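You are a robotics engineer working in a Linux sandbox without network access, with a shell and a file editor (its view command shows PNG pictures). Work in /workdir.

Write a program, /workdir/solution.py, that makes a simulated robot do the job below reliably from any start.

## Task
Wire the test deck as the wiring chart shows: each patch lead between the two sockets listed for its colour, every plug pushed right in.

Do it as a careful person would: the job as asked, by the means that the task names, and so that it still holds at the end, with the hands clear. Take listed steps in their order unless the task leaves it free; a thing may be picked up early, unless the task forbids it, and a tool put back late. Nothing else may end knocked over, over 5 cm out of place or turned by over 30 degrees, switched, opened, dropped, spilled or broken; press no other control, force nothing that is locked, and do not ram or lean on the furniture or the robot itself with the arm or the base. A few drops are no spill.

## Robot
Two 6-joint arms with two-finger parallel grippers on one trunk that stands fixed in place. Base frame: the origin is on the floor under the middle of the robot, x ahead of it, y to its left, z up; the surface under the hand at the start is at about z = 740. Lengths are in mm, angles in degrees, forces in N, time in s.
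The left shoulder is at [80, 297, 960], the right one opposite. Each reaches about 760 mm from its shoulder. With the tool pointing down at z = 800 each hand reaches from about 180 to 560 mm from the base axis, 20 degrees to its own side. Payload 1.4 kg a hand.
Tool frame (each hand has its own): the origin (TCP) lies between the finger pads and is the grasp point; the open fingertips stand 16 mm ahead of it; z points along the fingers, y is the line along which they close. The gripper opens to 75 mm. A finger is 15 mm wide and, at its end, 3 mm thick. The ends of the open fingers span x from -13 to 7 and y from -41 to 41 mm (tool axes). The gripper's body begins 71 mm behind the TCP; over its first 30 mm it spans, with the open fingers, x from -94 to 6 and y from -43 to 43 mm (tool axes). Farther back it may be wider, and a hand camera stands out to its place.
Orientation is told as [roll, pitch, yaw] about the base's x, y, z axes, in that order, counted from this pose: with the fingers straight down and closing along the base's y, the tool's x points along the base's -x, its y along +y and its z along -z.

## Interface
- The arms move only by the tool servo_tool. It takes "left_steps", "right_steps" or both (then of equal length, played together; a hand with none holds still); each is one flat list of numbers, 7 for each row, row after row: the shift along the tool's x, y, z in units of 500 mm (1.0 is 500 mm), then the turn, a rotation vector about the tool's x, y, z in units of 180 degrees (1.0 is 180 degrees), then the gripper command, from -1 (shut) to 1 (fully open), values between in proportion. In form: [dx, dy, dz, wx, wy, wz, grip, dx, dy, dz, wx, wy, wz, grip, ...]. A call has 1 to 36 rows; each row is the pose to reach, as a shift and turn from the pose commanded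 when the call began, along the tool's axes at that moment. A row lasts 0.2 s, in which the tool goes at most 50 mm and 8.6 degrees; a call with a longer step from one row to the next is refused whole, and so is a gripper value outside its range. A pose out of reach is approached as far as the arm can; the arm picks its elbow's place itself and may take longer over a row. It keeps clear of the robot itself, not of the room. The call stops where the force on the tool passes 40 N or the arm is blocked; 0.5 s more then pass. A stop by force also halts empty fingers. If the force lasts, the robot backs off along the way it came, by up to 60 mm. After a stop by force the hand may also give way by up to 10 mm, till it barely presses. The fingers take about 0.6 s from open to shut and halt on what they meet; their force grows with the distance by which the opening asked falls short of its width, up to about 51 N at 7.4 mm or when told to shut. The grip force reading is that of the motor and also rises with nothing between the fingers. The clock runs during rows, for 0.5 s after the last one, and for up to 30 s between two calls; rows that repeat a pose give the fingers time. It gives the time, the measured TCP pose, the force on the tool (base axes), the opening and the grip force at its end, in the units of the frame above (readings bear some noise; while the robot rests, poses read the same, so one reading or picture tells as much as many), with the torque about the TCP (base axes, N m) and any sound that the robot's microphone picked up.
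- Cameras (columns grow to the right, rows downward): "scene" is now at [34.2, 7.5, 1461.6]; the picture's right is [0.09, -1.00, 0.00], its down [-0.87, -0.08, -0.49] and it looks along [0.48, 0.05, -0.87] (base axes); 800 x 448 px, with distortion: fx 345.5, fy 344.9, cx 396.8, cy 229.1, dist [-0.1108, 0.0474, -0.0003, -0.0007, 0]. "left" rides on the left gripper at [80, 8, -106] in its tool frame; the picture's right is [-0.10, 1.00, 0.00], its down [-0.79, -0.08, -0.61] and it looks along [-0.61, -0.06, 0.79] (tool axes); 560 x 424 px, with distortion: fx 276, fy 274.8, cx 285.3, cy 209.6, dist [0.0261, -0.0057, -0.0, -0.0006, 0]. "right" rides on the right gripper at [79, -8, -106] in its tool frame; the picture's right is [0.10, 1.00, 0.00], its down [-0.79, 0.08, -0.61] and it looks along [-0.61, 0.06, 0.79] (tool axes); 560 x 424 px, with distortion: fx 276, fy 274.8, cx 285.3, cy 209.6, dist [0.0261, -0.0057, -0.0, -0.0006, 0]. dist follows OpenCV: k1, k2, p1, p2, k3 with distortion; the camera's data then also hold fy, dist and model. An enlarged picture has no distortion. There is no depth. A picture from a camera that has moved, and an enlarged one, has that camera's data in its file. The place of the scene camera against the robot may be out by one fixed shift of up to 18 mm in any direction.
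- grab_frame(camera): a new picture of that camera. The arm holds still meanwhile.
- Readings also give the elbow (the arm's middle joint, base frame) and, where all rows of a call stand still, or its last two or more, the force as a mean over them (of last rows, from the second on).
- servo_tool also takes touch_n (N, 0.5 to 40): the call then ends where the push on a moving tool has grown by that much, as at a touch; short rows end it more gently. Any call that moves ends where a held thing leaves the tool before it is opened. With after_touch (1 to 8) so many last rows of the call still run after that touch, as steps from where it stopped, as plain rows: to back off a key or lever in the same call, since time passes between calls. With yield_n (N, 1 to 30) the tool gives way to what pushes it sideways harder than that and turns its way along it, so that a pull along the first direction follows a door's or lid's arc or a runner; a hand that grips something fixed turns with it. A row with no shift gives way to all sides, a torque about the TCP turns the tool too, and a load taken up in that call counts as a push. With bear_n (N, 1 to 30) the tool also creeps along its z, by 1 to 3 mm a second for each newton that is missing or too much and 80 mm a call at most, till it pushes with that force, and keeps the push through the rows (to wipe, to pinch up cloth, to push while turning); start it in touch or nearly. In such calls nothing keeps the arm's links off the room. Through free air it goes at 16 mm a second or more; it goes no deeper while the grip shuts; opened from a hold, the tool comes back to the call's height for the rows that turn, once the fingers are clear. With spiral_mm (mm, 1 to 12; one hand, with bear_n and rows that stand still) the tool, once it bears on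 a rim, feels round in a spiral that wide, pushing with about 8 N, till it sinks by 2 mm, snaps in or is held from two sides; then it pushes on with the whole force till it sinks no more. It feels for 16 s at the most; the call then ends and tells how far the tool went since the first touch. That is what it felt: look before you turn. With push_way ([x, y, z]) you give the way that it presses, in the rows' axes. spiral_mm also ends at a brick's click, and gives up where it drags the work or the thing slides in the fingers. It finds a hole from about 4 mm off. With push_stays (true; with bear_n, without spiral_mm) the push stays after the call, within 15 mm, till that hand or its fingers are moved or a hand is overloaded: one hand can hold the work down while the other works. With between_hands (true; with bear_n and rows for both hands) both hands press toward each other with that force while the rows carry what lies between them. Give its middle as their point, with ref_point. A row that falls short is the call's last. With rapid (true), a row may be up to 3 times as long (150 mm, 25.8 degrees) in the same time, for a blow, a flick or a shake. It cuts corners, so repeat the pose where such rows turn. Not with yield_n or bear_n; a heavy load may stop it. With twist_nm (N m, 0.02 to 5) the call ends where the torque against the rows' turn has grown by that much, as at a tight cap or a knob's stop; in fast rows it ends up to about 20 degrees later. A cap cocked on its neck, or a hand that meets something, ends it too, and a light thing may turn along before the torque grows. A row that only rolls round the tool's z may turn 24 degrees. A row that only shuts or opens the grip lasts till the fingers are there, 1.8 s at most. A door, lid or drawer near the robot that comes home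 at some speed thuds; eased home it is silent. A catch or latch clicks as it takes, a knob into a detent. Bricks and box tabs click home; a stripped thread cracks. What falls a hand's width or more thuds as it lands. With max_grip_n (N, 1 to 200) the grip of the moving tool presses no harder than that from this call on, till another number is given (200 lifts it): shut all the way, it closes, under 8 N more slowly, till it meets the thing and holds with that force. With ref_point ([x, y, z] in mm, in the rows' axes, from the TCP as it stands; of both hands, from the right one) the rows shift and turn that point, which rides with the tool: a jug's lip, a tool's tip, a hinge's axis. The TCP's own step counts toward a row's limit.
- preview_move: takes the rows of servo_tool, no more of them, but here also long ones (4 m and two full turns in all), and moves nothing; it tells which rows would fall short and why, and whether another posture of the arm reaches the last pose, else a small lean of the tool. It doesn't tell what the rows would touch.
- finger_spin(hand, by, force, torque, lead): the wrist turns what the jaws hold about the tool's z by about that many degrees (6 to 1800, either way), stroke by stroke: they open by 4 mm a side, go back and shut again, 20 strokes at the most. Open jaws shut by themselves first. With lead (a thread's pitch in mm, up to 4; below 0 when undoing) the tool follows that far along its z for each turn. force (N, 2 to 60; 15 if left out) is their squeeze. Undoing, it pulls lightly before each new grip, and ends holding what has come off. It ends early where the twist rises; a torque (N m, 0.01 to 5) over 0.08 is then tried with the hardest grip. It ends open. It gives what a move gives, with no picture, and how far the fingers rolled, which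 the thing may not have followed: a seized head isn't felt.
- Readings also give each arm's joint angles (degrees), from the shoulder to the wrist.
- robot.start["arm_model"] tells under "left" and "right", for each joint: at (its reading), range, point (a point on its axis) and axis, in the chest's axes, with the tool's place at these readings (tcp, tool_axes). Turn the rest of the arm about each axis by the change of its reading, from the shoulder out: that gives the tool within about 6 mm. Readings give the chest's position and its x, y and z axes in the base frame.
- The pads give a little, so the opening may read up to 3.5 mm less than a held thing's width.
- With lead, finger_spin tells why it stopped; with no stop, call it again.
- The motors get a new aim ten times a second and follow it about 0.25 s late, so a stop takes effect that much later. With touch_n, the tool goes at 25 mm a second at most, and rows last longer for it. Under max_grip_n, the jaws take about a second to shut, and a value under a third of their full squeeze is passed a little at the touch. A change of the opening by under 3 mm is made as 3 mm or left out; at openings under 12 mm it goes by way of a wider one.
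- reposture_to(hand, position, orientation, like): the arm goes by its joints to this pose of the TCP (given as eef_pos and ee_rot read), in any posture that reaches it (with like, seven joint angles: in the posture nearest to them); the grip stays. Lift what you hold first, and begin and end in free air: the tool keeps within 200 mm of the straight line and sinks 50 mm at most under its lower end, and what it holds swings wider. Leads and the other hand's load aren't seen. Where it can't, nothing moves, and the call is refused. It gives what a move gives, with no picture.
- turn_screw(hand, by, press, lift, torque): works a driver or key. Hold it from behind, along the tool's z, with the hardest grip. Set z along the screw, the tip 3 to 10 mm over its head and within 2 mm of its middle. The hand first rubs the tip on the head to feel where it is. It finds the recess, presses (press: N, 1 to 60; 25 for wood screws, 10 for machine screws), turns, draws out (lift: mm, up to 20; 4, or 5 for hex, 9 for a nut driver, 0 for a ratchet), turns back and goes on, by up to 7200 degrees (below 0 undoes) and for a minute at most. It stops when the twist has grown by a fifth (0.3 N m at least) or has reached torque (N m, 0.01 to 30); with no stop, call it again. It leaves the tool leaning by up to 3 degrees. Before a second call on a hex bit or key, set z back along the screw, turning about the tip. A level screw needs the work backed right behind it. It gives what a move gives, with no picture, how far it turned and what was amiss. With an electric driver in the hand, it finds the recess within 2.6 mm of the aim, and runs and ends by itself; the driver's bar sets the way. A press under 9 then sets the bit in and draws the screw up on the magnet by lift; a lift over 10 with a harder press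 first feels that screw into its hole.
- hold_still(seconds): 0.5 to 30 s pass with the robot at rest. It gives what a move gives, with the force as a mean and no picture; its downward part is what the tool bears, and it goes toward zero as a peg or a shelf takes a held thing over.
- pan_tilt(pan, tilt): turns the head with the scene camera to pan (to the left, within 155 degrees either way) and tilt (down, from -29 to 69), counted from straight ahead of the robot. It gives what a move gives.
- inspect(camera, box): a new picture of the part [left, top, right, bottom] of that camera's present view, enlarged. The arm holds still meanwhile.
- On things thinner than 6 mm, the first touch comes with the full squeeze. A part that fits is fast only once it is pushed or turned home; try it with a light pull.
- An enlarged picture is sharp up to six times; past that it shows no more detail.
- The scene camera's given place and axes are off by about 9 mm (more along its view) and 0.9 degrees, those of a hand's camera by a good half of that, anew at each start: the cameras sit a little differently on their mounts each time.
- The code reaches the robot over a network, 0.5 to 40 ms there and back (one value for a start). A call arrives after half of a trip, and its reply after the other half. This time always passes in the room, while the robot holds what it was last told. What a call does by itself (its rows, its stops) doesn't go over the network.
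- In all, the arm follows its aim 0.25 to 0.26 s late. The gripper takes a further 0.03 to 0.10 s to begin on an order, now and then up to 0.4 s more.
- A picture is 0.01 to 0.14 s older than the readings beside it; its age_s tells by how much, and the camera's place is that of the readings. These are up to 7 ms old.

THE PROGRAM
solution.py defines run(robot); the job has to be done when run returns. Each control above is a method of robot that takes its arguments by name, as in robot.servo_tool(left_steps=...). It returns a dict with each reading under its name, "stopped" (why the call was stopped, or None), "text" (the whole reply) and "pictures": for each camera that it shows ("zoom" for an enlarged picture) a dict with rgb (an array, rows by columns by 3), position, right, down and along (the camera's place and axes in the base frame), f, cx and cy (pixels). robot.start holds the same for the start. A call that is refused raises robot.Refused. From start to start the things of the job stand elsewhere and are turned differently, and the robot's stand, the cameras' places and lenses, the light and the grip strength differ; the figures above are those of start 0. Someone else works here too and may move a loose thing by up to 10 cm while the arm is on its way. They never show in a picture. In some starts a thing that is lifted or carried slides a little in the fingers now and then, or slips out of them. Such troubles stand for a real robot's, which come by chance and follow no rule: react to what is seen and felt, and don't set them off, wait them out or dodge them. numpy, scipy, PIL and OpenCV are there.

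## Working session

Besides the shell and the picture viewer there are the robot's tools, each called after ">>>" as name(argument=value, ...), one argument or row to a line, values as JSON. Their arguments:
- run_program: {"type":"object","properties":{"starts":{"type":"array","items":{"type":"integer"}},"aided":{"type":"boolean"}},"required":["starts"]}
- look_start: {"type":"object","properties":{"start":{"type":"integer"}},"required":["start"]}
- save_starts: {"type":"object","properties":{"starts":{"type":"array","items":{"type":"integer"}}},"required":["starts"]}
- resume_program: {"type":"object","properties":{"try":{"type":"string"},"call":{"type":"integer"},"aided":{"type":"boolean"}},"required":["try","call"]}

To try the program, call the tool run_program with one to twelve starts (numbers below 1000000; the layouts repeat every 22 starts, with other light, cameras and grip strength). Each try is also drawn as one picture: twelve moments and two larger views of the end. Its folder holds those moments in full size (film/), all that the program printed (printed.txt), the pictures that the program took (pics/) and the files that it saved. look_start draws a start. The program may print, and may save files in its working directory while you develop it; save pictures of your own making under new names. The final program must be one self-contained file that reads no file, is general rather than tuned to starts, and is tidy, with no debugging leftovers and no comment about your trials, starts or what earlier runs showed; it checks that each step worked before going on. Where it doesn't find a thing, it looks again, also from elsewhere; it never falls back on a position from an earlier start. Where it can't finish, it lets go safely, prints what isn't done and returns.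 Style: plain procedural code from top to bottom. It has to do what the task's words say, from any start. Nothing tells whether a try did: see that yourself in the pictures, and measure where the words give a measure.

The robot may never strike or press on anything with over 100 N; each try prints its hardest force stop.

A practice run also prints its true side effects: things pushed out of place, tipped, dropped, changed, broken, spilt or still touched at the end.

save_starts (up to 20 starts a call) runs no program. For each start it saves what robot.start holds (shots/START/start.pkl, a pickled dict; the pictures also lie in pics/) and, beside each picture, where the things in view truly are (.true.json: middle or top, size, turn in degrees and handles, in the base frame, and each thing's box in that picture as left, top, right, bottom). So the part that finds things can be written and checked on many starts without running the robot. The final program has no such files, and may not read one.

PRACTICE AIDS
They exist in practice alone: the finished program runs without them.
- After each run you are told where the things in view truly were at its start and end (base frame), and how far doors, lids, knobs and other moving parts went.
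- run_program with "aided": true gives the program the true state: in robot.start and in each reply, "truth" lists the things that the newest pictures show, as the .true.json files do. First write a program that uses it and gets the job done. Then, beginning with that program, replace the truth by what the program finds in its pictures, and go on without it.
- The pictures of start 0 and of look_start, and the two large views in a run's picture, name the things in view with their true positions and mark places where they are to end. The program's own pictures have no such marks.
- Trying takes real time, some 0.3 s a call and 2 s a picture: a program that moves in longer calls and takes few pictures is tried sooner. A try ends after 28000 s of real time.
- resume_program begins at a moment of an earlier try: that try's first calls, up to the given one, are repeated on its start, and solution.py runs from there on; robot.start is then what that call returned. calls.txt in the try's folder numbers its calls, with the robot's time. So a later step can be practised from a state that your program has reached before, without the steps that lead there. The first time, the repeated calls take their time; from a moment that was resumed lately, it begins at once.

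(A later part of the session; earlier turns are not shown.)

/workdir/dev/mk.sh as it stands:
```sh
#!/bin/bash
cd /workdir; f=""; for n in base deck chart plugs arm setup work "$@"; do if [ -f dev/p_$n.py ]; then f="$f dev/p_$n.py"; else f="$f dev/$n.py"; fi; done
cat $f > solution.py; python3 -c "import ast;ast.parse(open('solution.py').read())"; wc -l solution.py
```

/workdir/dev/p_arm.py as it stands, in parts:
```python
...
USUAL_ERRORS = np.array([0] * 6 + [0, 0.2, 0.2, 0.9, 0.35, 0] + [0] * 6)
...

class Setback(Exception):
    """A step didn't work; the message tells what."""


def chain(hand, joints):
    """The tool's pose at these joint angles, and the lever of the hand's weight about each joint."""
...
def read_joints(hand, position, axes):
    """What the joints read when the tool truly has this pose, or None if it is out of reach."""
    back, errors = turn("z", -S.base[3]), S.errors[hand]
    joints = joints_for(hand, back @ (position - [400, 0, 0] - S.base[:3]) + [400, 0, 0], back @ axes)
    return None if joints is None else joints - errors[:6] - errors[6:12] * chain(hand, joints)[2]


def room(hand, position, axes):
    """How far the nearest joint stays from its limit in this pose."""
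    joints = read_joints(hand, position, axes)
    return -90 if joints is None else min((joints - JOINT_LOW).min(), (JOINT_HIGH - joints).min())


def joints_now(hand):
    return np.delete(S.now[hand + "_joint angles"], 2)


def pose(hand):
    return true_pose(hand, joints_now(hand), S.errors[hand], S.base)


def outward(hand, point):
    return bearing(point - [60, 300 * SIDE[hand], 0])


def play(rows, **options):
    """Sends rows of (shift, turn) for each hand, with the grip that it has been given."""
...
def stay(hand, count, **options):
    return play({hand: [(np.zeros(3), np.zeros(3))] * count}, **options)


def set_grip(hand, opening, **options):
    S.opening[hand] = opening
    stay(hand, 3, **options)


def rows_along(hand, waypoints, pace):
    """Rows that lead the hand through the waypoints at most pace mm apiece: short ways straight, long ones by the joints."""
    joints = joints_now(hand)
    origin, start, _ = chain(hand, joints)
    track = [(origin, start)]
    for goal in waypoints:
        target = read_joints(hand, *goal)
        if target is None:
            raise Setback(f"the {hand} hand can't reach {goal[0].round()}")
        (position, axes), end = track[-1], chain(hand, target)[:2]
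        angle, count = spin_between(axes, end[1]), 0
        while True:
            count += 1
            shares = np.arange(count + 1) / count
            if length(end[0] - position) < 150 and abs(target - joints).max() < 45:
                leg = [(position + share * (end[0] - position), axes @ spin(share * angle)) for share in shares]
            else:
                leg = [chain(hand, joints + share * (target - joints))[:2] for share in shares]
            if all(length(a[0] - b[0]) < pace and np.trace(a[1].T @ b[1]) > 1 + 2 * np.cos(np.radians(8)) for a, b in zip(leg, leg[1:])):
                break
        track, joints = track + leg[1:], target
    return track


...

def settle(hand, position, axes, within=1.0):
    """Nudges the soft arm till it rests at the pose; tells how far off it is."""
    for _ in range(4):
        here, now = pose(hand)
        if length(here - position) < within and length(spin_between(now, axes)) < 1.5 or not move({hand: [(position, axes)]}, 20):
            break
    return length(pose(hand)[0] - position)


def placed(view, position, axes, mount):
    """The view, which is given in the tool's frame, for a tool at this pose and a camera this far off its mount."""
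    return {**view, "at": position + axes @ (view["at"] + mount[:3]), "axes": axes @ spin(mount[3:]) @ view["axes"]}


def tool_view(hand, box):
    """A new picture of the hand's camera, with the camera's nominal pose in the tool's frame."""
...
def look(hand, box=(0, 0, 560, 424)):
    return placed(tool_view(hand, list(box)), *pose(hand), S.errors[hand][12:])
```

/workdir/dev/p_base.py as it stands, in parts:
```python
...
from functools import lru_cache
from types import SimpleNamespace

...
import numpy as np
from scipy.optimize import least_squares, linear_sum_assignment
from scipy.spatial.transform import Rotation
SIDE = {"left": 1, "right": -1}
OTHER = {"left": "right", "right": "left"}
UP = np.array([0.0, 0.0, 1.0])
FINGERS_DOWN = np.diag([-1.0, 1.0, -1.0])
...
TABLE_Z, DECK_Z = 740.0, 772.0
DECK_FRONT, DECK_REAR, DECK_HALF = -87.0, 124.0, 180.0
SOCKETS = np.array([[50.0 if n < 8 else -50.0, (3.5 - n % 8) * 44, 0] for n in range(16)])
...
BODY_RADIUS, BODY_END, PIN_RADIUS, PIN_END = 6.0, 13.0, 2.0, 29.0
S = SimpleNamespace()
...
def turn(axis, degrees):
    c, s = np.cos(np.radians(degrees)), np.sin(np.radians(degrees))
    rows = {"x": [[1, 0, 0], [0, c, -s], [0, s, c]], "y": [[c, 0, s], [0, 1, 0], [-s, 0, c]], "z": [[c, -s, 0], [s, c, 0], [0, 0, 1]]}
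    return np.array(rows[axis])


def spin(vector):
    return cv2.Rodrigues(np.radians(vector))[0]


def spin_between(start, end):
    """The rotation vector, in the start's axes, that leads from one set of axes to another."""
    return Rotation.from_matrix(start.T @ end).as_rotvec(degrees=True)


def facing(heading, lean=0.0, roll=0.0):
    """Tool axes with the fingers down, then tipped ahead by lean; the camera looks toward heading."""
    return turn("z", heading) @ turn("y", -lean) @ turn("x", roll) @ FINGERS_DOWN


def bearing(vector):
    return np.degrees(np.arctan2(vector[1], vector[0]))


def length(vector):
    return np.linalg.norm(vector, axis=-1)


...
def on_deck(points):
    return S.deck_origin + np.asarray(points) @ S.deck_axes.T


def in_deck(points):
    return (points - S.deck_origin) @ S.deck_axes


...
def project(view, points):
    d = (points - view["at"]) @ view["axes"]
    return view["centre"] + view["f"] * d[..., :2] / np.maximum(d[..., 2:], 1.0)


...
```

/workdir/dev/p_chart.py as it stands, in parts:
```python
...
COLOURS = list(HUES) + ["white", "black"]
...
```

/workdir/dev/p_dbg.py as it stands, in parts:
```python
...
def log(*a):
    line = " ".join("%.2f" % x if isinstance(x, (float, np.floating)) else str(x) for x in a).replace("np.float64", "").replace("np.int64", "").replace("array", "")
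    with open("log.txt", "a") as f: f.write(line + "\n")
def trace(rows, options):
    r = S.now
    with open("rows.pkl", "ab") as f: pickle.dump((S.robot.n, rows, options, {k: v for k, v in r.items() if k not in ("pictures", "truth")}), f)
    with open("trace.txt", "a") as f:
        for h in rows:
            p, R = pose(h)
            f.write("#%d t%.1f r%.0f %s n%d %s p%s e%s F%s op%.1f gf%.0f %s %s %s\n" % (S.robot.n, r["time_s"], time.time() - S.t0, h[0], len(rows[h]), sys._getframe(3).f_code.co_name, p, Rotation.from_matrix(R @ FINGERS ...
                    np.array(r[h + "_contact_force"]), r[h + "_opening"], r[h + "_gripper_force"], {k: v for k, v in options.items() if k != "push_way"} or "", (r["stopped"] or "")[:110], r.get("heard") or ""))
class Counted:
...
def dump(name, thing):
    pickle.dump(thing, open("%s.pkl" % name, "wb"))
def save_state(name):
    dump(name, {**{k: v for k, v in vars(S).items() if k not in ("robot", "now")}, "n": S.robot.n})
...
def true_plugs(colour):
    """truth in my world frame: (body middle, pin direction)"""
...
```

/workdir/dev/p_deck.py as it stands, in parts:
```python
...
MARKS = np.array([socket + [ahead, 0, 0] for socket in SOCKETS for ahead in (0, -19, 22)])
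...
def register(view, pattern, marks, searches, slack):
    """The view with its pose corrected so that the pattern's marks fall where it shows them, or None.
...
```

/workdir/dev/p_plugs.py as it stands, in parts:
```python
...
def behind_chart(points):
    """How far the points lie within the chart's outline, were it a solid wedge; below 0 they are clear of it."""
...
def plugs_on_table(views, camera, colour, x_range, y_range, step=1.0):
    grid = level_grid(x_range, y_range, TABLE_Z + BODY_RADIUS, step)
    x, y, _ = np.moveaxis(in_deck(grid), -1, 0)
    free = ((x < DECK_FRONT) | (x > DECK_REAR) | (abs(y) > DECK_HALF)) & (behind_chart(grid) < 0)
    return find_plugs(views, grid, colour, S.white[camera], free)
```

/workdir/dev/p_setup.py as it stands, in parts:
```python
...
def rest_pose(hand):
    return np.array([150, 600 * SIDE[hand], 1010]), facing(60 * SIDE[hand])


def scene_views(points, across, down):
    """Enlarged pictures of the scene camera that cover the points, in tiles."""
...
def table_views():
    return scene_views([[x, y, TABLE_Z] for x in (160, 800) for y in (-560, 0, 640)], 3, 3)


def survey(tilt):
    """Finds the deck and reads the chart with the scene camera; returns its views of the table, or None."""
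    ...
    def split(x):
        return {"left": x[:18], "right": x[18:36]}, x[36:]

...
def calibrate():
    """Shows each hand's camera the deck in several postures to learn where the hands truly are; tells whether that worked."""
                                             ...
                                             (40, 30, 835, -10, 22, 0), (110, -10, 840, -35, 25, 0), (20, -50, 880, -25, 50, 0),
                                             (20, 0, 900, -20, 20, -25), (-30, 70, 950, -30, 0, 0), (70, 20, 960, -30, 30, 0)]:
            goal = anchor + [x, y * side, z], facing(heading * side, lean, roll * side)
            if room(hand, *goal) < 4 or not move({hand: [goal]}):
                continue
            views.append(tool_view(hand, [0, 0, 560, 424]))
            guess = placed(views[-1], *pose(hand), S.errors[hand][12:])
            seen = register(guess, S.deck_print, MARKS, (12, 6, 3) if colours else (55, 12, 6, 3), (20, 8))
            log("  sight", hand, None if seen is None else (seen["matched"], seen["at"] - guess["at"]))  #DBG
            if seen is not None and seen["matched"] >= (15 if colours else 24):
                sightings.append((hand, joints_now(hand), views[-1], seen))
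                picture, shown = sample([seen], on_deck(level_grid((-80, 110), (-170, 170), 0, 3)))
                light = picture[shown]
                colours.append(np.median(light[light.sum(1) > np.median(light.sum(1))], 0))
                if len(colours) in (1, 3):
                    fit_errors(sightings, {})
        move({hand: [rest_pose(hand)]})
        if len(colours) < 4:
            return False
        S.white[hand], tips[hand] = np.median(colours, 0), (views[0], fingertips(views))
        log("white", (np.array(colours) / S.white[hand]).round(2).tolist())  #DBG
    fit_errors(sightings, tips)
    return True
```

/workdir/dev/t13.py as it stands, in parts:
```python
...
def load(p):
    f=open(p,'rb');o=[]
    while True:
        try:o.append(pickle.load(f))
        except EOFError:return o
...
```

```bash
cd /workdir; python3 - <<'E'
s=open('dev/p_arm.py').read()
old=s[s.index("def rows_along"):s.index("def settle")]
new='''def track_for(hand, waypoints, pace):
    """Poses to command, at most pace mm apart, that lead the trailing joints through the waypoints; and the last joint angles."""
    def near(a, b, step):
        return length(a[0] - b[0]) < step and np.trace(a[1].T @ b[1]) > 1 + 2 * np.cos(np.radians(8.3))

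    joints = joints_now(hand)
    track = [chain(hand, joints + S.lag[hand])[:2]]
    for goal in waypoints:
        target = read_joints(hand, *goal)
        if target is None:
            raise Setback(f"the {hand} hand can't reach {goal[0].round()}")
        S.lag[hand] = np.clip(S.lag[hand] + 8 * (target - joints), -S.trail[hand], S.trail[hand])
        for count in range(2, 400):
            leg = [chain(hand, between + S.lag[hand])[:2] for between in np.linspace(joints, target, count)]
            if all(near(a, b, pace) for a, b in zip(leg, leg[1:])):
                break
        track, joints = track + (leg[1:] if near(track[-1], leg[1], 49) else leg), target
    return track, joints


def move(paths, pace=45, **options):
    """Leads each of the hands through its list of poses; tells whether nothing stopped them."""
    before = dict(S.lag)
    tracks = {hand: track_for(hand, waypoints, pace) for hand, waypoints in paths.items()}
    count = max(len(track) for track, _ in tracks.values()) + 1
    for first in range(0, count - 1, 36):
        rows = {}
        for hand, (track, _) in tracks.items():
            (origin, start), *rest = (track + track[-1:] * count)[first:min(first + 37, count)]
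            rows[hand] = [(start.T @ (position - origin), spin_between(start, axes)) for position, axes in rest]
        if not play(rows, **options):
            return False
    for hand, (_, target) in tracks.items():
        miss, trail = np.clip(target - joints_now(hand), -0.6, 0.6), S.trail[hand]
        S.trail[hand] = np.clip(trail + 0.06 * miss * (S.lag[hand] - before[hand]) / trail, USUAL_TRAIL / 2, USUAL_TRAIL * 2.5)
        S.lag[hand] = np.clip(S.lag[hand] + miss, -trail, trail)
        tracelog("      miss", pose(hand)[0] - paths[hand][-1][0], (S.trail[hand] * 100).round())  #DBG
    return True


'''
s=s.replace(old,new)
s=s.replace('''

class Setback''','''# Friction makes each joint trail its command by about this angle, in the way that it last turned.
USUAL_TRAIL = np.array([0.3, 0.7, 0.55, 0.4, 0.45, 0.35])


class Setback''')
open('dev/p_arm.py','w').write(s)
s=open('dev/p_dbg.py').read()
s=s.replace("def trace(rows",'''def tracelog(*a):
    with open("trace.txt", "a") as f: f.write(" ".join(str(x) for x in a) + "\\n")
def trace(rows''')
open('dev/p_dbg.py','w').write(s)
E
cat > dev/p_held.py <<'E'


# ---------------------------------------------------------------- the plug in the hand

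GRIP_POINT = np.array([0.5, 0, 10])
HELD_BOX = [200, 100, 380, 235]


def edge_maps(views):
    """For eight directions, the strength of the edges across them that all the views have in common."""
    maps = []
    for view in views:
        smooth = cv2.GaussianBlur(np.sqrt(view["rgb"].astype(np.float32) + 4), (0, 0), 1.5)
        down, right = np.gradient(smooth, axis=(0, 1))
        across = np.array([abs(np.cos(angle) * right + np.sin(angle) * down).max(2) for angle in np.arange(8) * np.pi / 8], np.float32)
        maps.append(np.sqrt(np.clip(across - 0.7 * np.roll(across, 4, 0), 0, 0.5)))
    return np.array([cv2.GaussianBlur(edges, (0, 0), 1) for edges in (np.min(maps, 0) + np.mean(maps, 0)) / 2])


def outlines(view, fronts, ways):
    """Pixels along the outlines of plugs with these front faces and pin directions; each comes with a close neighbour."""
    sight = (fronts - view["at"]) / length(fronts - view["at"])[:, None]
    aside = np.cross(ways, sight)
    aside /= length(aside)[:, None]
    frames = np.stack([ways, aside, np.cross(ways, aside), np.cross(sight, aside)], 1)
    points = []
    for nudge in (0, 0.05):
        rim, cap = np.radians(np.linspace(-65, 65, 14)) + nudge, np.radians(np.linspace(-60, 60, 9)) + nudge
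        points.append([[along + nudge, side * BODY_RADIUS, 0, 0] for along in np.linspace(-10, -1, 7) for side in (-1, 1)]
                      + [[along + nudge, side * PIN_RADIUS, 0, 0] for along in np.linspace(7, 13, 5) for side in (-1, 1)]
                      + [[0, BODY_RADIUS * np.sin(a), BODY_RADIUS * np.cos(a), 0] for a in rim]
                      + [[PIN_END - BODY_END - 1.8, 1.8 * np.sin(a), 0, 1.8 * np.cos(a)] for a in cap])
    return project(view, fronts[:, None] + np.array(points)[:, None] @ frames)


def fit_held(views, angle):
    """The pin's tip and direction in the tool's frame, from views in that frame; angle is its likely slant to the fingers."""
    view, edges = views[0], edge_maps(views)
    start = GRIP_POINT + BODY_END * turn("y", angle)[:, 2]
    sight = (start - view["at"]) * [1, 0, 1] / length(start - view["at"])

    def plugs(x):
        slant, skew = np.radians(angle + x[:, 3]), np.radians(x[:, 4])
        return start + x[:, :3] @ [np.cross([0, 1, 0], sight), [0, 1, 0], sight], np.column_stack([np.sin(slant), np.sin(skew), np.cos(slant)])

    def score(x):
        fronts, ways = plugs(x)
        pixels, neighbours = outlines(view, fronts, ways)
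        right, down = np.moveaxis(neighbours - pixels, -1, 0)
        directions = np.round(np.arctan2(right, -down) * 8 / np.pi).astype(int) % 8
        strength = map_coordinates(edges, [directions, pixels[..., 1], pixels[..., 0]], order=1).mean(1)
        return strength - 0.004 * (length(np.cross(fronts - GRIP_POINT, ways)) / 2) ** 2 - 0.004 * (x[:, 3] / 10) ** 2

    best = np.zeros(5)
    for spans in [(0, 1, 6, 0, 8), (9, 0, 0, 30, 0)] * 2 + [(0.6, 0.3, 2, 4, 2), (0.25, 0.1, 1, 1.5, 1)]:
        counts = {2: 45, 3: 13, 5: 5}[np.count_nonzero(spans)]
        trials = best + np.array(list(product(*[np.linspace(-span, span, counts if span else 1) for span in spans])))
        best = trials[score(trials).argmax()]
    (front,), (way,) = plugs(best[None])
    way /= length(way)
    S.fit = best, score(best[None])[0], outlines(view, front[None], way[None])[0, 0]  #DBG
    return SimpleNamespace(tip=front + (PIN_END - BODY_END) * way, way=way, angle=angle + best[3])
E
python3 - <<'E'
s=open('/workdir/dev/p_base.py').read()
s=s.replace("from types import","from itertools import product\nfrom types import").replace("from scipy.optimize","from scipy.ndimage import map_coordinates\nfrom scipy.optimize")
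open('/workdir/dev/p_base.py','w').write(s)
E
cat > dev/t14.py <<'E'
exec(''.join(open(f'dev/p_{n}.py').read() for n in('base','held','dbg')))
ims=[]
for d in ['014_start26','015_start27','015_start28','015_start29']:
    o=[pickle.load(open(f'runs/{d}/h{k}.pkl','rb')) for k in (2,3)]
    tr=o[0]['truth'][0]
    for off in (-12,0,12):
        t=time.time();r=fit_held([x['view'] for x in o],tr[1]+off); print(d,tr[1].round(1),tr[2].round(1),off,'->',r.angle.round(1),r.tip,r.tip-29*r.way,S.fit[0],S.fit[1].round(3),round(time.time()-t,2))
    im=o[0]['view']['rgb'][:,:,::-1].copy()
    for p in S.fit[2]: cv2.circle(im,tuple(int(round(v)) for v in p),1,(0,255,0),-1)
    ims.append(cv2.resize(im[:330,160:340],None,fx=2,fy=2))
cv2.imwrite('dev/v.png',np.hstack(ims))
E
python3 dev/t14.py
```

```text
014_start26 74.0 3.8 -12 -> 73.6 [34.7  1.  22.7] [ 6.8  0.7 14.5] [ 7.5  0.8 -1.5 11.6  0.5] 0.487 0.34
014_start26 74.0 3.8 0 -> 73.3 [34.7  1.  22.6] [ 6.9  0.7 14.2] [ 7.6  0.8  1.  -0.8  0.5] 0.493 0.3
014_start26 74.0 3.8 12 -> 73.8 [34.7  1.  22.4] [ 6.9  0.7 14.3] [  8.5   0.8   3.5 -12.3   0.5] 0.486 0.29
015_start27 62.3 -3.7 -12 -> 62.6 [32.4 -0.4 29.5] [ 6.6 -0.4 16.1] [ 8.6 -0.4  0.  12.2  0. ] 0.543 0.27
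015_start27 62.3 -3.7 0 -> 62.3 [32.6 -0.4 28.9] [ 6.9 -0.4 15.4] [ 8.2 -0.4  2.  -0.  -0. ] 0.55 0.28
015_start27 62.3 -3.7 12 -> 62.7 [32.6 -0.4 29.1] [ 6.8 -0.4 15.8] [  8.5  -0.4   5.  -11.7   0. ] 0.544 0.28
015_start28 64.3 -5.9 -12 -> 64.1 [28.9  0.3 26.3] [ 2.8  0.4 13.7] [ 3.9  0.3 -0.5 11.8 -0. ] 0.623 0.29
015_start28 64.3 -5.9 0 -> 64.3 [28.9  0.3 26. ] [ 2.8  0.3 13.5] [ 3.7  0.3  2.  -0.   0. ] 0.629 0.27
015_start28 64.3 -5.9 12 -> 64.8 [28.7  0.4 26.7] [ 2.5  0.4 14.3] [  4.2   0.4   5.5 -11.5  -0. ] 0.624 0.27
015_start29 54.6 8.8 -12 -> 54.9 [29.3 -0.4 32.1] [ 5.6 -0.4 15.4] [ 7.6 -0.4 -0.5 12.3 -0. ] 0.557 0.27
015_start29 54.6 8.8 0 -> 55.3 [29.5 -0.4 31.8] [ 5.6 -0.4 15.3] [ 7.1 -0.4  2.   0.7 -0. ] 0.562 0.27
015_start29 54.6 8.8 12 -> 55.8 [29.4 -0.4 31.9] [ 5.4 -0.4 15.6] [  7.1  -0.4   5.  -10.8   0. ] 0.557 0.27
```

View /workdir/dev/v.png

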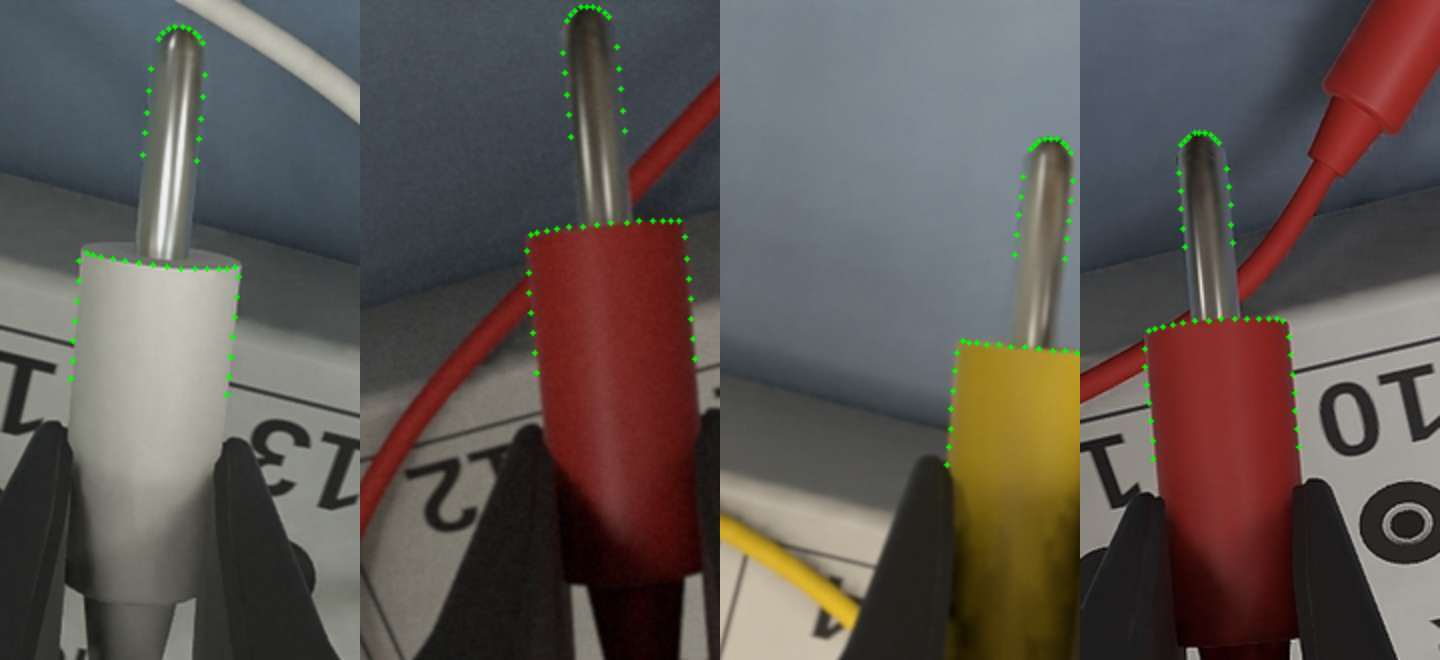

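```bash
cd /workdir; sed -i 's/HELD_BOX = \[200, 100, 380, 235\]/HELD_BOX = [200, 92, 380, 227]/' dev/p_held.py; sed -i 's/chart plugs arm setup work/chart plugs arm setup held work/' dev/mk.sh
cat > dev/p_work.py <<'E'


# ---------------------------------------------------------------- picking up and laying out

STRIP = DECK_FRONT - 50
PICK_OPENING = 24
GRIPPER = np.array([[x, side * y, z] for side in (-1, 1) for x, y, z in [
    (7, 16, 16), (-6, 16, 16), (7, 20, 0), (-20, 20, 0), (7, 26, -20), (-36, 26, -20), (-60, 34, -50), (7, 45, -71), (-45, 45, -71),
    (-94, 45, -71), (-94, 45, -101), (-90, 45, -170), (100, 30, -85), (60, 30, -85), (100, 30, -125)]])


def ready_pose(hand):
    return np.array([330, 390 * SIDE[hand], 980]), facing(0)


def clearance(position, axes):
    """How far the gripper keeps from the deck, with what stands on it, and from the chart."""
    points = position + GRIPPER @ axes.T
    x, y, z = in_deck(points).T
    box = np.max([DECK_FRONT - x, x - DECK_REAR, abs(y) - DECK_HALF, z], 0)
    fittings = np.max([-58 - x, x - 115, abs(y) - 170, z - 38], 0)
    return min(box.min(), fittings.min(), -behind_chart(points).max())


def grasp_pose(plug, lean, backward):
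    axes = facing(plug.way + (0 if backward else 180), lean)
    return plug.at - axes @ (GRIP_POINT + [lean / 12 + (0 if backward else 1.5), 0, 0]), axes


def grasp_cost(hand, plug, lean, backward):
    position, axes = grasp_pose(plug, lean, backward)
    spare = min(room(hand, position, axes), room(hand, position - 70 * axes[:, 2], axes))
    return max(8 - spare, 0) + 3 * max(10 - clearance(position, axes), 0) if spare > 2 else np.inf


def plan_pick(plugs, wanted):
    """The best way to take one of the plugs: upright with the pin toward the camera and by the wanted hand, if it can be."""
    plans = [SimpleNamespace(plug=plug, hand=hand, lean=lean, backward=backward, cost=grasp_cost(hand, plug, lean, backward)
                             + 30 * (hand != wanted) + 0.3 * lean + 15 * (lean > 0) + 20 * backward + 60 * plug.crowd)
             for plug, hand, lean, backward in product(plugs, SIDE, (0, 12, 24, 36), (False, True))]
    plan = min(plans, key=lambda plan: plan.cost, default=None)
    if plan is None or plan.cost > 120:
        raise Setback("no plug of it lies where a hand can take it")
    return plan


def above(hand, point, heading=None):
    """A pose at the point, or as near to it as the hand gets, with the fingers as upright as they can be."""
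    point = np.array(point, float)
    for _ in range(40):
        out = outward(hand, point)
        for lean in range(0, 51, 10):
            axes = turn("z", out) @ turn("y", -lean) @ facing(0 if heading is None else np.clip((heading - out + 180) % 360 - 180, -100, 100))
            if room(hand, point, axes) > 6:
                return point, axes
        point += 10 * np.sign(330 - length(point[:2] - [60, 300 * SIDE[hand]])) * turn("z", out)[:, 0]
    raise Setback(f"the {hand} hand can't get near {point.round()}")


def holds(hand):
    return S.opening[hand] == 0 and 9 < S.now[hand + "_opening"] < 12.5


def check_hold(hand):
    if not holds(hand):
        raise Setback("its plug slipped out")


def pick(plan, colour):
    """Takes the planned plug, looking at it twice on the way down."""
    hand, plug = plan.hand, plan.plug
    S.opening[hand] = 40
    position, axes = grasp_pose(plug, plan.lean, plan.backward)
    path = [above(hand, [*(position - 70 * axes[:, 2])[:2], 900], bearing(-axes[:, 0])), (position - 70 * axes[:, 2], axes)]
    move({hand: path, OTHER[hand]: [ready_pose(OTHER[hand])]})
    for within, step, height in ((90, 1.0, 32), (55, 0.5, 16)):
        seen = plugs_on_table([look(hand)], hand, colour, *(plug.at[:2, None] + [-within, within]), step)
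        seen = [p for p in seen if length(p.at - plug.at) < within / 3 and np.cos(np.radians(p.way - plug.way)) > 0.8]
        if not seen:
            raise Setback("its plug wasn't where it had been seen")
        plug = seen[0]
        position, axes = grasp_pose(plug, plan.lean, plan.backward)
        S.opening[hand] = PICK_OPENING if height < 20 else 40
        move({hand: [(position - height * axes[:, 2], axes)]}, 20)
    settle(hand, position - 16 * axes[:, 2], axes, 2)
    move({hand: [(position - UP, axes)]}, 10)
    log("   down", axes.T @ (pose(hand)[0] - position))  #DBG
    set_grip(hand, 0, max_grip_n=200)
    log("   grip", S.now[hand + "_opening"], S.now[hand + "_gripper_force"])  #DBG
    if not holds(hand):
        raise Setback("the fingers didn't close on its plug")
    move({hand: [(position + 40 * UP, axes)]}, 20)


def lay_out(hand, across, side):
    """Lifts the held plug till the other one hangs free, and lays that one in front of the deck with its pin toward a side."""
    start, own = pose(hand)[0], SIDE[hand]
    heading = bearing(S.deck_axes[:, 0]) - 90 * own
    path = [above(hand, [*start[:2], 900], bearing(-pose(hand)[1][:, 0])), above(hand, [*start[:2], 1090])]
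    if abs(in_deck(start)[1]) > DECK_HALF and in_deck(start)[0] > DECK_FRONT:
        path.append(above(hand, on_deck([STRIP, np.sign(in_deck(start)[1]) * max(abs(across), DECK_HALF + 100), 1090 - DECK_Z])))
    for ahead, z in ((-20, 1090), (10, 1020), (90, 910)):
        path.append(above(hand, on_deck([STRIP - 8, across + 45 * own - side * ahead, z - DECK_Z]), heading))
    move({hand: path}, 25)
    check_hold(hand)


def put_down(hand, backward, taker, across):
    """Lays the held plug in front of the deck, where and as the taker can best take it, and lifts the hand clear."""
    def cost(plug):
        return grasp_cost(hand, plug, 0, backward) + grasp_cost(taker, plug, 0, False) + 0.1 * abs(in_deck(plug.at)[1] - across)

    plug = min((SimpleNamespace(at=on_deck([STRIP, across + shift, TABLE_Z + BODY_RADIUS - DECK_Z]), way=way)
                for shift in range(-160, 161, 20) for way in range(75, 286, 15)), key=cost)
    position, axes = grasp_pose(plug, 0, backward)
    move({hand: [above(hand, [*position[:2], 880], bearing(-axes[:, 0])), (position + 50 * UP, axes), (position + 8 * UP, axes)]}, 25)
    set_grip(hand, PICK_OPENING)
    move({hand: [(position + 60 * UP, axes), above(hand, [*position[:2], 900], bearing(-axes[:, 0]))]}, 30)


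# ---------------------------------------------------------------- turning the plug upright

PIN_ANGLE = 18


def helper_pose(holder, position, axes, angle, radius):
    """The other hand's pose that puts the edge of its shut fingers at this place beside the held plug."""
    side = SIDE[holder]
    own = axes @ FINGERS_DOWN @ facing(75 * side, 72) @ turn("z", -90 * side)
    edge = position + axes @ (GRIP_POINT + radius * turn("y", angle)[:, 2])
    return edge - own @ [7, 4 * side, 5], own


def edge_place(holder):
    """The angle and radius, about the held plug, at which the edge of the other hand's fingers is."""
    (position, axes), (other, own) = pose(holder), pose(OTHER[holder])
    edge, along = axes.T @ (other + own @ [7, 4 * SIDE[holder], 5] - position) - GRIP_POINT, axes.T @ own @ [0, -0.25 * SIDE[holder], 1]
    x, _, z = edge - along * edge[1] / along[1]
    return np.degrees(np.arctan2(x, z)), np.hypot(x, z)


def meeting_pose(holder, near):
    """Where both hands can comfortably meet, close to the given point."""
    helper, side, options = OTHER[holder], SIDE[holder], []
    for x, y, heading in product((290, 320), range(20, 200, 20), (-20, -30, -40)):
        position, axes = np.array([x, y * side, 910]), facing(heading * side)
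        other, own = helper_pose(holder, position, axes, 40, 22)
        spare = min(room(holder, position, axes), room(helper, other, own), room(helper, other - 60 * own[:, 2], own))
        options.append((0.1 * length(position[:2] - near[:2]) + 3 * max(14 - spare, 0), position, axes))
    return min(options, key=lambda option: option[0])[1:]


def see_held(hand, angle):
    """Where the held plug's pin is in the tool's frame, from two pictures with different things behind it."""
    views = [tool_view(hand, HELD_BOX)]
    position, axes = pose(hand)
    move({hand: [(position + axes @ [-12, -14 * SIDE[hand], 0], axes)]})
    views.append(tool_view(hand, HELD_BOX))
    held = fit_held([placed(view, np.zeros(3), np.eye(3), S.errors[hand][12:]) for view in views], angle)
    held_log(hand, views, angle, held)  #DBG
    return held


def tip_plug(holder, near, slant):
    """Turns the held plug in a light grip, with the other hand's fingers, till its pin points nearly along the fingers."""
    helper = OTHER[holder]
    position, axes = meeting_pose(holder, near)
    other, own = helper_pose(holder, position, axes, slant + 30, 25)
    apart = other - 60 * own[:, 2] + 15 * axes[:, 0], own
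    S.opening[helper] = 0
    move({holder: [(position, axes)], helper: [apart]})
    check_hold(holder)
    other, own = helper_pose(holder, *pose(holder), slant + 30, 25)
    move({helper: [(other, own)]}, 25)
    settle(helper, other, own, 2)
    set_grip(holder, 0, max_grip_n=5)
    for _ in range(9):
        angle, radius = edge_place(holder)
        log("   edge", angle, radius, S.now[helper + "_contact_force"], S.now[holder + "_opening"], S.now[holder + "_gripper_force"])  #DBG
        if angle < PIN_ANGLE + 10:
            break
        goal = max(min(angle, slant + 10) - 30, PIN_ANGLE + 3)
        move({helper: [helper_pose(holder, *pose(holder), a, 23) for a in np.linspace(angle, goal, 3)[1:]]}, 6)
    set_grip(holder, 0, max_grip_n=200)
    other, own = pose(helper)
    move({helper: [(other + 25 * axes[:, 0], own), apart, ready_pose(helper)]})
    check_hold(holder)
    return see_held(holder, min(angle - 5, slant))


# ---------------------------------------------------------------- plugging in

USUAL_HOLD = SimpleNamespace(angle=PIN_ANGLE, way=turn("y", PIN_ANGLE)[:, 2], tip=GRIP_POINT + (PIN_END + 3) * turn("y", PIN_ANGLE)[:, 2])
PIN_LENGTH = PIN_END - BODY_END


def socket_pose(held, heading, top, gap):
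    """The tool's pose that has the pin upright with its tip this far over the socket's top."""
    axes = facing(heading, held.angle)
    axes = spin(np.degrees(np.cross(axes @ held.way, -UP))) @ axes
    return top + gap * UP - axes @ held.tip, axes


def socket_heading(hand, held, socket):
    """The best heading for the hand at a socket, and how far its joints then stay from their limits."""
    top, options = on_deck(SOCKETS[socket]), []
    for heading in range(-70, 71, 10):
        spare = min(room(hand, *socket_pose(held, heading, top, gap)) for gap in (-PIN_LENGTH, 50))
        options.append((min(spare, 14) - 0.08 * abs(heading - outward(hand, top) / 2), heading, spare))
    return max(options)[1:]


def socket_seen(hand, socket):
    """Where the socket's top lies by the hand's camera, in the terms of the arm's own readings."""
    guess = look(hand)
    seen = register(guess, S.deck_print, MARKS, (12, 5, 3), (8, 3))
    if seen is None:
        raise Setback("the hand's camera couldn't make out the deck")
    top = guess["at"] + guess["axes"] @ seen["axes"].T @ (on_deck(SOCKETS[socket]) - seen["at"])
    log("   socket", seen["matched"], top - on_deck(SOCKETS[socket]), spin_between(guess["axes"], seen["axes"]))  #DBG
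    return top


def tip_offset(hand, held, top):
    position, axes = pose(hand)
    return position + axes @ held.tip - top


def insert(hand, held, socket):
    """Puts the held plug's pin into the socket and pushes it home."""
    heading, top = socket_heading(hand, held, socket)[0], on_deck(SOCKETS[socket])
    position, axes = socket_pose(held, heading, top, 95)
    move({hand: [(position, axes), socket_pose(held, heading, top, 22)]}, 30)
    check_hold(hand)
    top = socket_seen(hand, socket)
    move({hand: [socket_pose(held, heading, top, 5)]}, 15)
    settle(hand, *socket_pose(held, heading, top, 4))
    log("   aim", tip_offset(hand, held, top))  #DBG
    move({hand: [socket_pose(held, heading, top, -13)]}, 5)
    log("   in", tip_offset(hand, held, top), S.now[hand + "_contact_force"])  #DBG
    held_snap(hand, "in")  #DBG
    way = [float(x) for x in held.way]
    if tip_offset(hand, held, top)[2] > -6:
        stay(hand, 3, bear_n=9, spiral_mm=4, push_way=way)
        log("   spiral", tip_offset(hand, held, top), S.now[hand + "_contact_force"], S.now["text"].split("\n")[-2:])  #DBG
    snapped = False
    for force in (14, 20, 26, 31):
        if snapped or tip_offset(hand, held, top)[2] > -6:
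            break
        stay(hand, 10, bear_n=force, push_way=way)
        snapped = "snap" in S.now.get("heard", "")
        log("   push", force, tip_offset(hand, held, top), S.now[hand + "_contact_force"], S.now.get("heard"))  #DBG
    stay(hand, 12, bear_n=2, push_way=way)
    log("   eased", tip_offset(hand, held, top), S.now[hand + "_contact_force"])  #DBG
    if not snapped:
        move({hand: [socket_pose(held, heading, top, 60)]}, 15)
        raise Setback(f"its plug didn't go home in socket {socket + 1}")
    S.seated.add(socket)
    set_grip(hand, PICK_OPENING)
    log("   open", tip_offset(hand, held, top), S.now[hand + "_contact_force"])  #DBG
    position, axes = pose(hand)
    move({hand: [(position + 25 * UP, axes), (position + 70 * UP + 30 * axes[:, 0], axes), above(hand, position + 130 * UP + 50 * axes[:, 0], heading)]}, 30)


# ---------------------------------------------------------------- the job

def loose_plugs(colour):
    """The lead's plugs that lie on the table: sought in front of the deck first, then everywhere."""
    move({hand: [ready_pose(hand)] for hand in SIDE})
    front = on_deck([[x, y, TABLE_Z - DECK_Z] for x in (-250, 0) for y in (-330, 330)])
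    plugs = plugs_on_table(scene_views(front, 2, 1), "scene", colour, *np.percentile(front[:, :2], (0, 100), 0).T)
    if not plugs:
        move({hand: [rest_pose(hand)] for hand in SIDE})
        plugs = plugs_on_table(table_views(), "scene", colour, *TABLE_RANGE)
        move({hand: [ready_pose(hand)] for hand in SIDE})
    return plugs[:2]


def hand_for(socket, point):
    """The hand that plugs in at a socket: the one on the point's side, if it reaches well."""
    first = "left" if point[1] > 0 else "right"
    near = SIDE[first] * on_deck(SOCKETS[socket])[1] > -110 and socket_heading(first, USUAL_HOLD, socket)[1] > 9
    return first if near else OTHER[first]


def next_step(colour, sockets):
    """Takes a loose plug of the lead and plugs it into the first of its free sockets, or brings it within better reach."""
    plugs = S.plugs.pop(colour, None) or loose_plugs(colour)
    if not plugs:
        raise Setback("no loose plug of it was found")
    socket = sockets[0]
    wanted = hand_for(socket, plugs[0].at)
    plan = plan_pick(plugs, wanted)
    hand, across = plan.hand, SOCKETS[socket][1]
    log(colour, socket + 1, "t=%d" % S.now["time_s"], "#%d" % S.robot.n, wanted, plan.hand, plan.lean, plan.backward, "cost", plan.cost, in_deck(plan.plug.at), plan.plug.way)  #DBG
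    pick(plan, colour)
    direct = hand == wanted and plan.lean == 0 and not plan.backward
    if len(sockets) == 2:
        if hand != wanted:
            across = in_deck(np.array([S.deck_origin[0] + STRIP, 0, DECK_Z]))[1]
        lay_out(hand, across + (90 if hand == wanted else 50) * SIDE[wanted], SIDE[wanted])
    if not direct:
        put_down(hand, plan.backward, wanted, across - 50 * SIDE[wanted])
        return
    near = on_deck([STRIP, across, 0])
    held = tip_plug(hand, near, 90)
    for _ in range(2):
        if held.angle > PIN_ANGLE + 12:
            held = tip_plug(hand, near, held.angle)
    insert(hand, held, socket)


def let_go():
    """After a setback: lays down what a hand still holds, and takes both hands up and aside."""
    for hand in SIDE:
        position, axes = pose(hand)
        if position[2] < 900:
            S.opening[hand] = 0 if holds(hand) else max(S.opening[hand], PICK_OPENING)
            move({hand: [(position + 30 * UP, axes), above(hand, [*position[:2], 900], bearing(-axes[:, 0]))]}, 25)
    for hand in sorted(SIDE, key=holds):
        if holds(hand):
            put_down(hand, False, hand, in_deck(pose(hand)[0])[1])
        move({hand: [ready_pose(hand)]})


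def wire(colour):
    for _ in range(6):
        sockets = sorted(set(S.wiring[colour]) - S.seated, reverse=True)
        if not sockets:
            return
        S.colour = colour  #DBG
        save_state("st_%s_%d" % (colour, S.robot.n))  #DBG
        try:
            next_step(colour, sockets)
        except Setback as setback:
            log("SETBACK", colour, setback)  #DBG
            let_go()
E
cat >> dev/p_dbg.py <<'E'
def held_truth(hand, colour):
    p, R = pose(hand)
    return [(R.T @ (c - p), np.degrees(np.arccos((R.T @ d)[2]))) for c, d in true_plugs(colour) if length(c - p) < 40]
def held_log(hand, views, angle, held):
    log("   held prior", angle, "->", held.angle, "centre", held.tip - 29 * held.way, "x", S.fit[0], "score", S.fit[1], "truth", held_truth(hand, S.colour))
    name = "held_%03d_%s" % (S.robot.n, S.colour)
    dump(name, dict(views=[placed(v, np.zeros(3), np.eye(3), S.errors[hand][12:]) for v in views], prior=angle, truth=held_truth(hand, S.colour)))
    im = views[1]["rgb"][:, :, ::-1].copy()
    for p in S.fit[2]: cv2.circle(im, tuple(int(round(v)) for v in p), 1, (0, 255, 0), -1)
    cv2.imwrite(name + ".jpg", im)
def held_snap(hand, tag):
    v = tool_view(hand, HELD_BOX)
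    name = "%s_%03d_%s" % (tag, S.robot.n, S.colour)
    dump(name, placed(v, np.zeros(3), np.eye(3), S.errors[hand][12:]))
    cv2.imwrite(name + ".jpg", v["rgb"][:, :, ::-1])
def overview(name):
    v = scene_views(on_deck([[x, y, 0] for x in (-200, 150) for y in (-300, 300)]), 1, 1)[0]
    cv2.imwrite(name + ".jpg", v["rgb"][:, :, ::-1])
E
cat > dev/x5.py <<'E'


TABLE_RANGE = (170, 760), (-560, 660)


def run(robot):
    S.robot, S.now, S.t0 = Counted(robot), robot.start, time.time()
    S.errors, S.base, S.white, S.seated = {hand: USUAL_ERRORS for hand in SIDE}, np.zeros(4), {}, set()
    S.opening, S.lag, S.trail = dict.fromkeys(SIDE, 75), dict.fromkeys(SIDE, np.zeros(6)), dict.fromkeys(SIDE, USUAL_TRAIL)
    move({hand: [rest_pose(hand)] for hand in SIDE})
    views = survey(58)
    S.plugs = {colour: plugs_on_table(views, "scene", colour, *TABLE_RANGE)[:2] for colour in COLOURS}
    calibrate()
    log("calls", S.robot.n, time.time() - S.t0, "deck", S.deck_origin)
    for colour in [["red", "black"], ["yellow", "green"], ["purple", "blue"], ["white", "orange"]][int(S.deck_origin[0]) % 4]:
        wire(colour)
        move({hand: [ready_pose(hand)] for hand in SIDE})
        overview("o_" + colour)
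    log("calls", S.robot.n, time.time() - S.t0)
E
sed -i 's/^            log("  sight"/            0 and log("  sight"/; s/^        log("white"/        0 and log("white"/' dev/p_setup.py
dev/mk.sh dbg x5
```

```text
1134 solution.py
```

>>> run_program(
  starts=[26,27,28,29],
  aided=true,
)

```text
start 26: the program ran to its end; ended at 488 s after 326 calls; force stops 0; side effects: none; picture: runs/017_start26/film.png
truly, at the start (base frame, mm): blue patch lead middle [523.0, 492.0, 743.0]; blue banana plug middle [427.0, 469.0, 746.0], turned -61.0 degrees; blue banana plug middle [452.0, 423.0, 746.0], turned -62.0 degrees; red patch lead middle [458.0, 312.0, 743.0]; red banana plug middle [371.0, 360.0, 746.0], turned -104.0 degrees; red banana plug middle [359.0, 310.0, 746.0], turned -104.0 degrees; white patch lead middle [469.0, -248.0, 743.0]; white banana plug middle [402.0, -174.0, 746.0], turned -123.0 degrees; white banana plug middle [374.0, -218.0, 746.0], turned -123.0 degrees; yellow patch lead middle [372.0, -287.0, 743.0]; yellow banana plug middle [276.0, -261.0, 746.0], turned -90.0 degrees; yellow banana plug middle [276.0, -313.0, 746.0], turned -90.0 degrees; purple patch lead middle [634.0, 402.0, 743.0]; purple banana plug middle [552.0, 459.0, 746.0], turned -110.0 degrees; purple banana plug middle [535.0, 410.0, 746.0], turned -110.0 degrees; black patch lead middle [670.0, 353.0, 744.0]
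truly, at the end (base frame, mm): blue patch lead middle [523.0, 492.0, 743.0]; blue banana plug middle [427.0, 469.0, 746.0], turned -61.0 degrees; blue banana plug middle [452.0, 423.0, 746.0], turned -62.0 degrees; red patch lead middle [458.0, 312.0, 743.0]; red banana plug middle [371.0, 360.0, 746.0], turned -104.0 degrees; red banana plug middle [359.0, 310.0, 746.0], turned -104.0 degrees; white patch lead middle [469.0, -248.0, 743.0]; white banana plug middle [402.0, -174.0, 746.0], turned -123.0 degrees; white banana plug middle [374.0, -218.0, 746.0], turned -123.0 degrees; yellow patch lead middle [372.0, -287.0, 743.0]; yellow banana plug middle [276.0, -261.0, 746.0], turned -90.0 degrees; yellow banana plug middle [276.0, -313.0, 746.0], turned -90.0 degrees; purple patch lead middle [634.0, 402.0, 743.0]; purple banana plug middle [552.0, 459.0, 746.0], turned -110.0 degrees; purple banana plug middle [535.0, 410.0, 746.0], turned -110.0 degrees; black patch lead middle [670.0, 353.0, 744.0]

start 27: the program crashed; ended at 437 s after 303 calls; force stops 0; side effects: pc blue lead a is still touched; pc blue lead is still touched; picture: runs/017_start27/film.png
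truly, at the start (base frame, mm): blue patch lead middle [467.0, 446.0, 743.0]; blue banana plug middle [368.0, 469.0, 746.0], turned -72.0 degrees; blue banana plug middle [384.0, 419.0, 746.0], turned -72.0 degrees; red patch lead middle [368.0, 227.0, 743.0]; red banana plug middle [272.0, 247.0, 746.0], turned -89.0 degrees; red banana plug middle [273.0, 195.0, 746.0], turned -89.0 degrees; white patch lead middle [401.0, -236.0, 743.0]; white banana plug middle [302.0, -249.0, 746.0], turned -67.0 degrees; white banana plug middle [322.0, -297.0, 746.0], turned -67.0 degrees; yellow patch lead middle [476.0, -408.0, 743.0]; yellow banana plug middle [408.0, -336.0, 746.0], turned -121.0 degrees; yellow banana plug middle [381.0, -380.0, 746.0], turned -121.0 degrees; purple patch lead middle [731.0, 336.0, 743.0]; purple banana plug middle [650.0, 392.0, 746.0], turned -110.0 degrees; purple banana plug middle [632.0, 344.0, 746.0], turned -110.0 degrees; black patch lead middle [631.0, 313.0, 743.0]
truly, at the end (base frame, mm): blue patch lead middle [355.0, -144.0, 766.0]; blue banana plug middle [389.0, -137.0, 780.0], turned -107.0 degrees; blue banana plug middle [335.0, -254.0, 747.0], turned 158.0 degrees; red patch lead middle [368.0, 227.0, 743.0]; red banana plug middle [272.0, 247.0, 746.0], turned -89.0 degrees; red banana plug middle [273.0, 195.0, 746.0], turned -89.0 degrees; white patch lead middle [400.0, -236.0, 743.0]; white banana plug middle [302.0, -249.0, 746.0], turned -66.0 degrees; white banana plug middle [322.0, -297.0, 746.0], turned -67.0 degrees; yellow patch lead middle [476.0, -408.0, 743.0]; yellow banana plug middle [408.0, -336.0, 746.0], turned -121.0 degrees; yellow banana plug middle [381.0, -380.0, 746.0], turned -121.0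 degrees; purple patch lead middle [452.0, -72.0, 793.0]; purple banana plug middle [319.0, -88.0, 756.0], turned 171.0 degrees; purple banana plug middle [475.0, -95.0, 782.0], turned -68.0 degrees; black patch lead middle [632.0, 313.0, 743.0]
Traceback (most recent call last):
  File "solution.py", line 1131, in run
    wire(colour)
    ~~~~^^^^^^^^
  File "solution.py", line 1053, in wire
    next_step(colour, sockets)
    ~~~~~~~~~^^^^^^^^^^^^^^^^^
  File "solution.py", line 1029, in next_step
    insert(hand, held, socket)
    ~~~~~~^^^^^^^^^^^^^^^^^^^^
  File "solution.py", line 969, in insert
    stay(hand, 10, bear_n=force, push_way=way)
    ~~~~^^^^^^^^^^^^^^^^^^^^^^^^^^^^^^^^^^^^^^
  File "solution.py", line 468, in stay
    return play({hand: [(np.zeros(3), np.zeros(3))] * count}, **options)
  File "solution.py", line 462, in play
    S.now = S.robot.servo_tool(**steps, **options)
            ~~~~~~~~~~~~~~~~~~^^^^^^^^^^^^^^^^^^^^
  File "solution.py", line 1080, in call
    return getattr(s.robot, name)(**kw)
           ~~~~~~~~~~~~~~~~~~~~~~^^^^^^
Refused: 31 is not a number from 1 to 30

start 28: the program ran to its end; ended at 1054 s after 724 calls; force stops 0; side effects: none; picture: runs/017_start28/film.png
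truly, at the start (base frame, mm): blue patch lead middle [368.0, 312.0, 743.0]; blue banana plug middle [273.0, 340.0, 746.0], turned -91.0 degrees; blue banana plug middle [272.0, 288.0, 746.0], turned -91.0 degrees; red patch lead middle [413.0, 155.0, 743.0]; red banana plug middle [335.0, 212.0, 746.0], turned -117.0 degrees; red banana plug middle [311.0, 166.0, 746.0], turned -117.0 degrees; white patch lead middle [380.0, -325.0, 743.0]; white banana plug middle [290.0, -284.0, 746.0], turned -100.0 degrees; white banana plug middle [281.0, -335.0, 746.0], turned -100.0 degrees; yellow patch lead middle [538.0, -412.0, 743.0]; yellow banana plug middle [436.0, -422.0, 746.0], turned -56.0 degrees; yellow banana plug middle [465.0, -464.0, 746.0], turned -56.0 degrees; purple patch lead middle [666.0, 235.0, 743.0]; purple banana plug middle [586.0, 301.0, 746.0], turned -116.0 degrees; purple banana plug middle [572.0, 251.0, 746.0], turned -118.0 degrees; black patch lead middle [629.0, 172.0, 744.0]
truly, at the end (base frame, mm): blue patch lead middle [368.0, 312.0, 743.0]; blue banana plug middle [273.0, 340.0, 746.0], turned -91.0 degrees; blue banana plug middle [272.0, 288.0, 746.0], turned -91.0 degrees; red patch lead middle [413.0, 155.0, 743.0]; red banana plug middle [335.0, 212.0, 746.0], turned -117.0 degrees; red banana plug middle [311.0, 166.0, 746.0], turned -117.0 degrees; white patch lead middle [379.0, -334.0, 743.0]; white banana plug middle [289.0, -309.0, 746.0], turned -90.0 degrees; white banana plug middle [280.0, -329.0, 746.0], turned -103.0 degrees; yellow patch lead middle [309.0, -144.0, 745.0]; yellow banana plug middle [275.0, -168.0, 747.0], turned 37.0 degrees; yellow banana plug middle [318.0, -226.0, 746.0], turned -176.0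 degrees; purple patch lead middle [666.0, 235.0, 743.0]; purple banana plug middle [586.0, 301.0, 746.0], turned -116.0 degrees; purple banana plug middle [572.0, 251.0, 746.0], turned -118.0 degrees; black patch lead middle [629.0, 172.0, 744.0]

start 29: the program crashed; ended at 441 s after 268 calls; force stops 0; side effects: pc purple lead b is still touched; picture: runs/017_start29/film.png
truly, at the start (base frame, mm): blue patch lead middle [423.0, 264.0, 743.0]; blue banana plug middle [342.0, 322.0, 746.0], turned -110.0 degrees; blue banana plug middle [324.0, 273.0, 746.0], turned -111.0 degrees; red patch lead middle [386.0, 139.0, 743.0]; red banana plug middle [313.0, 185.0, 746.0], turned -125.0 degrees; red banana plug middle [283.0, 142.0, 746.0], turned -125.0 degrees; white patch lead middle [466.0, -385.0, 743.0]; white banana plug middle [379.0, -337.0, 746.0], turned -103.0 degrees; white banana plug middle [367.0, -387.0, 746.0], turned -104.0 degrees; yellow patch lead middle [393.0, -489.0, 743.0]; yellow banana plug middle [306.0, -441.0, 746.0], turned -104.0 degrees; yellow banana plug middle [294.0, -492.0, 746.0], turned -104.0 degrees; purple patch lead middle [626.0, 296.0, 743.0]; purple banana plug middle [548.0, 358.0, 746.0], turned -113.0 degrees; purple banana plug middle [527.0, 311.0, 746.0], turned -113.0 degrees; black patch lead middle [607.0, 186.0, 743.0]
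truly, at the end (base frame, mm): blue patch lead middle [423.0, 264.0, 743.0]; blue banana plug middle [342.0, 322.0, 746.0], turned -110.0 degrees; blue banana plug middle [324.0, 273.0, 746.0], turned -111.0 degrees; red patch lead middle [386.0, 139.0, 743.0]; red banana plug middle [313.0, 185.0, 746.0], turned -125.0 degrees; red banana plug middle [283.0, 142.0, 746.0], turned -125.0 degrees; white patch lead middle [466.0, -385.0, 743.0]; white banana plug middle [379.0, -337.0, 746.0], turned -103.0 degrees; white banana plug middle [367.0, -387.0, 746.0], turned -104.0 degrees; yellow patch lead middle [393.0, -489.0, 743.0]; yellow banana plug middle [306.0, -441.0, 746.0], turned -104.0 degrees; purple patch lead middle [487.0, -261.0, 764.0]; purple banana plug middle [353.0, -288.0, 746.0], turned 114.0 degrees; purple banana plug middle [493.0, -193.0, 780.0], turned 89.0 degrees; black patch lead middle [607.0, 186.0, 743.0]; black banana plug middle [508.0, 182.0, 746.0], turned -72.0 degrees
Traceback (most recent call last):
  File "solution.py", line 1131, in run
    wire(colour)
    ~~~~^^^^^^^^
  File "solution.py", line 1053, in wire
    next_step(colour, sockets)
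    ~~~~~~~~~^^^^^^^^^^^^^^^^^
  File "solution.py", line 1029, in next_step
    insert(hand, held, socket)
    ~~~~~~^^^^^^^^^^^^^^^^^^^^
  File "solution.py", line 969, in insert
    stay(hand, 10, bear_n=force, push_way=way)
    ~~~~^^^^^^^^^^^^^^^^^^^^^^^^^^^^^^^^^^^^^^
  File "solution.py", line 468, in stay
    return play({hand: [(np.zeros(3), np.zeros(3))] * count}, **options)
  File "solution.py", line 462, in play
    S.now = S.robot.servo_tool(**steps, **options)
            ~~~~~~~~~~~~~~~~~~^^^^^^^^^^^^^^^^^^^^
  File "solution.py", line 1080, in call
    return getattr(s.robot, name)(**kw)
           ~~~~~~~~~~~~~~~~~~~~~~^^^^^^
Refused: 31 is not a number from 1 to 30
```

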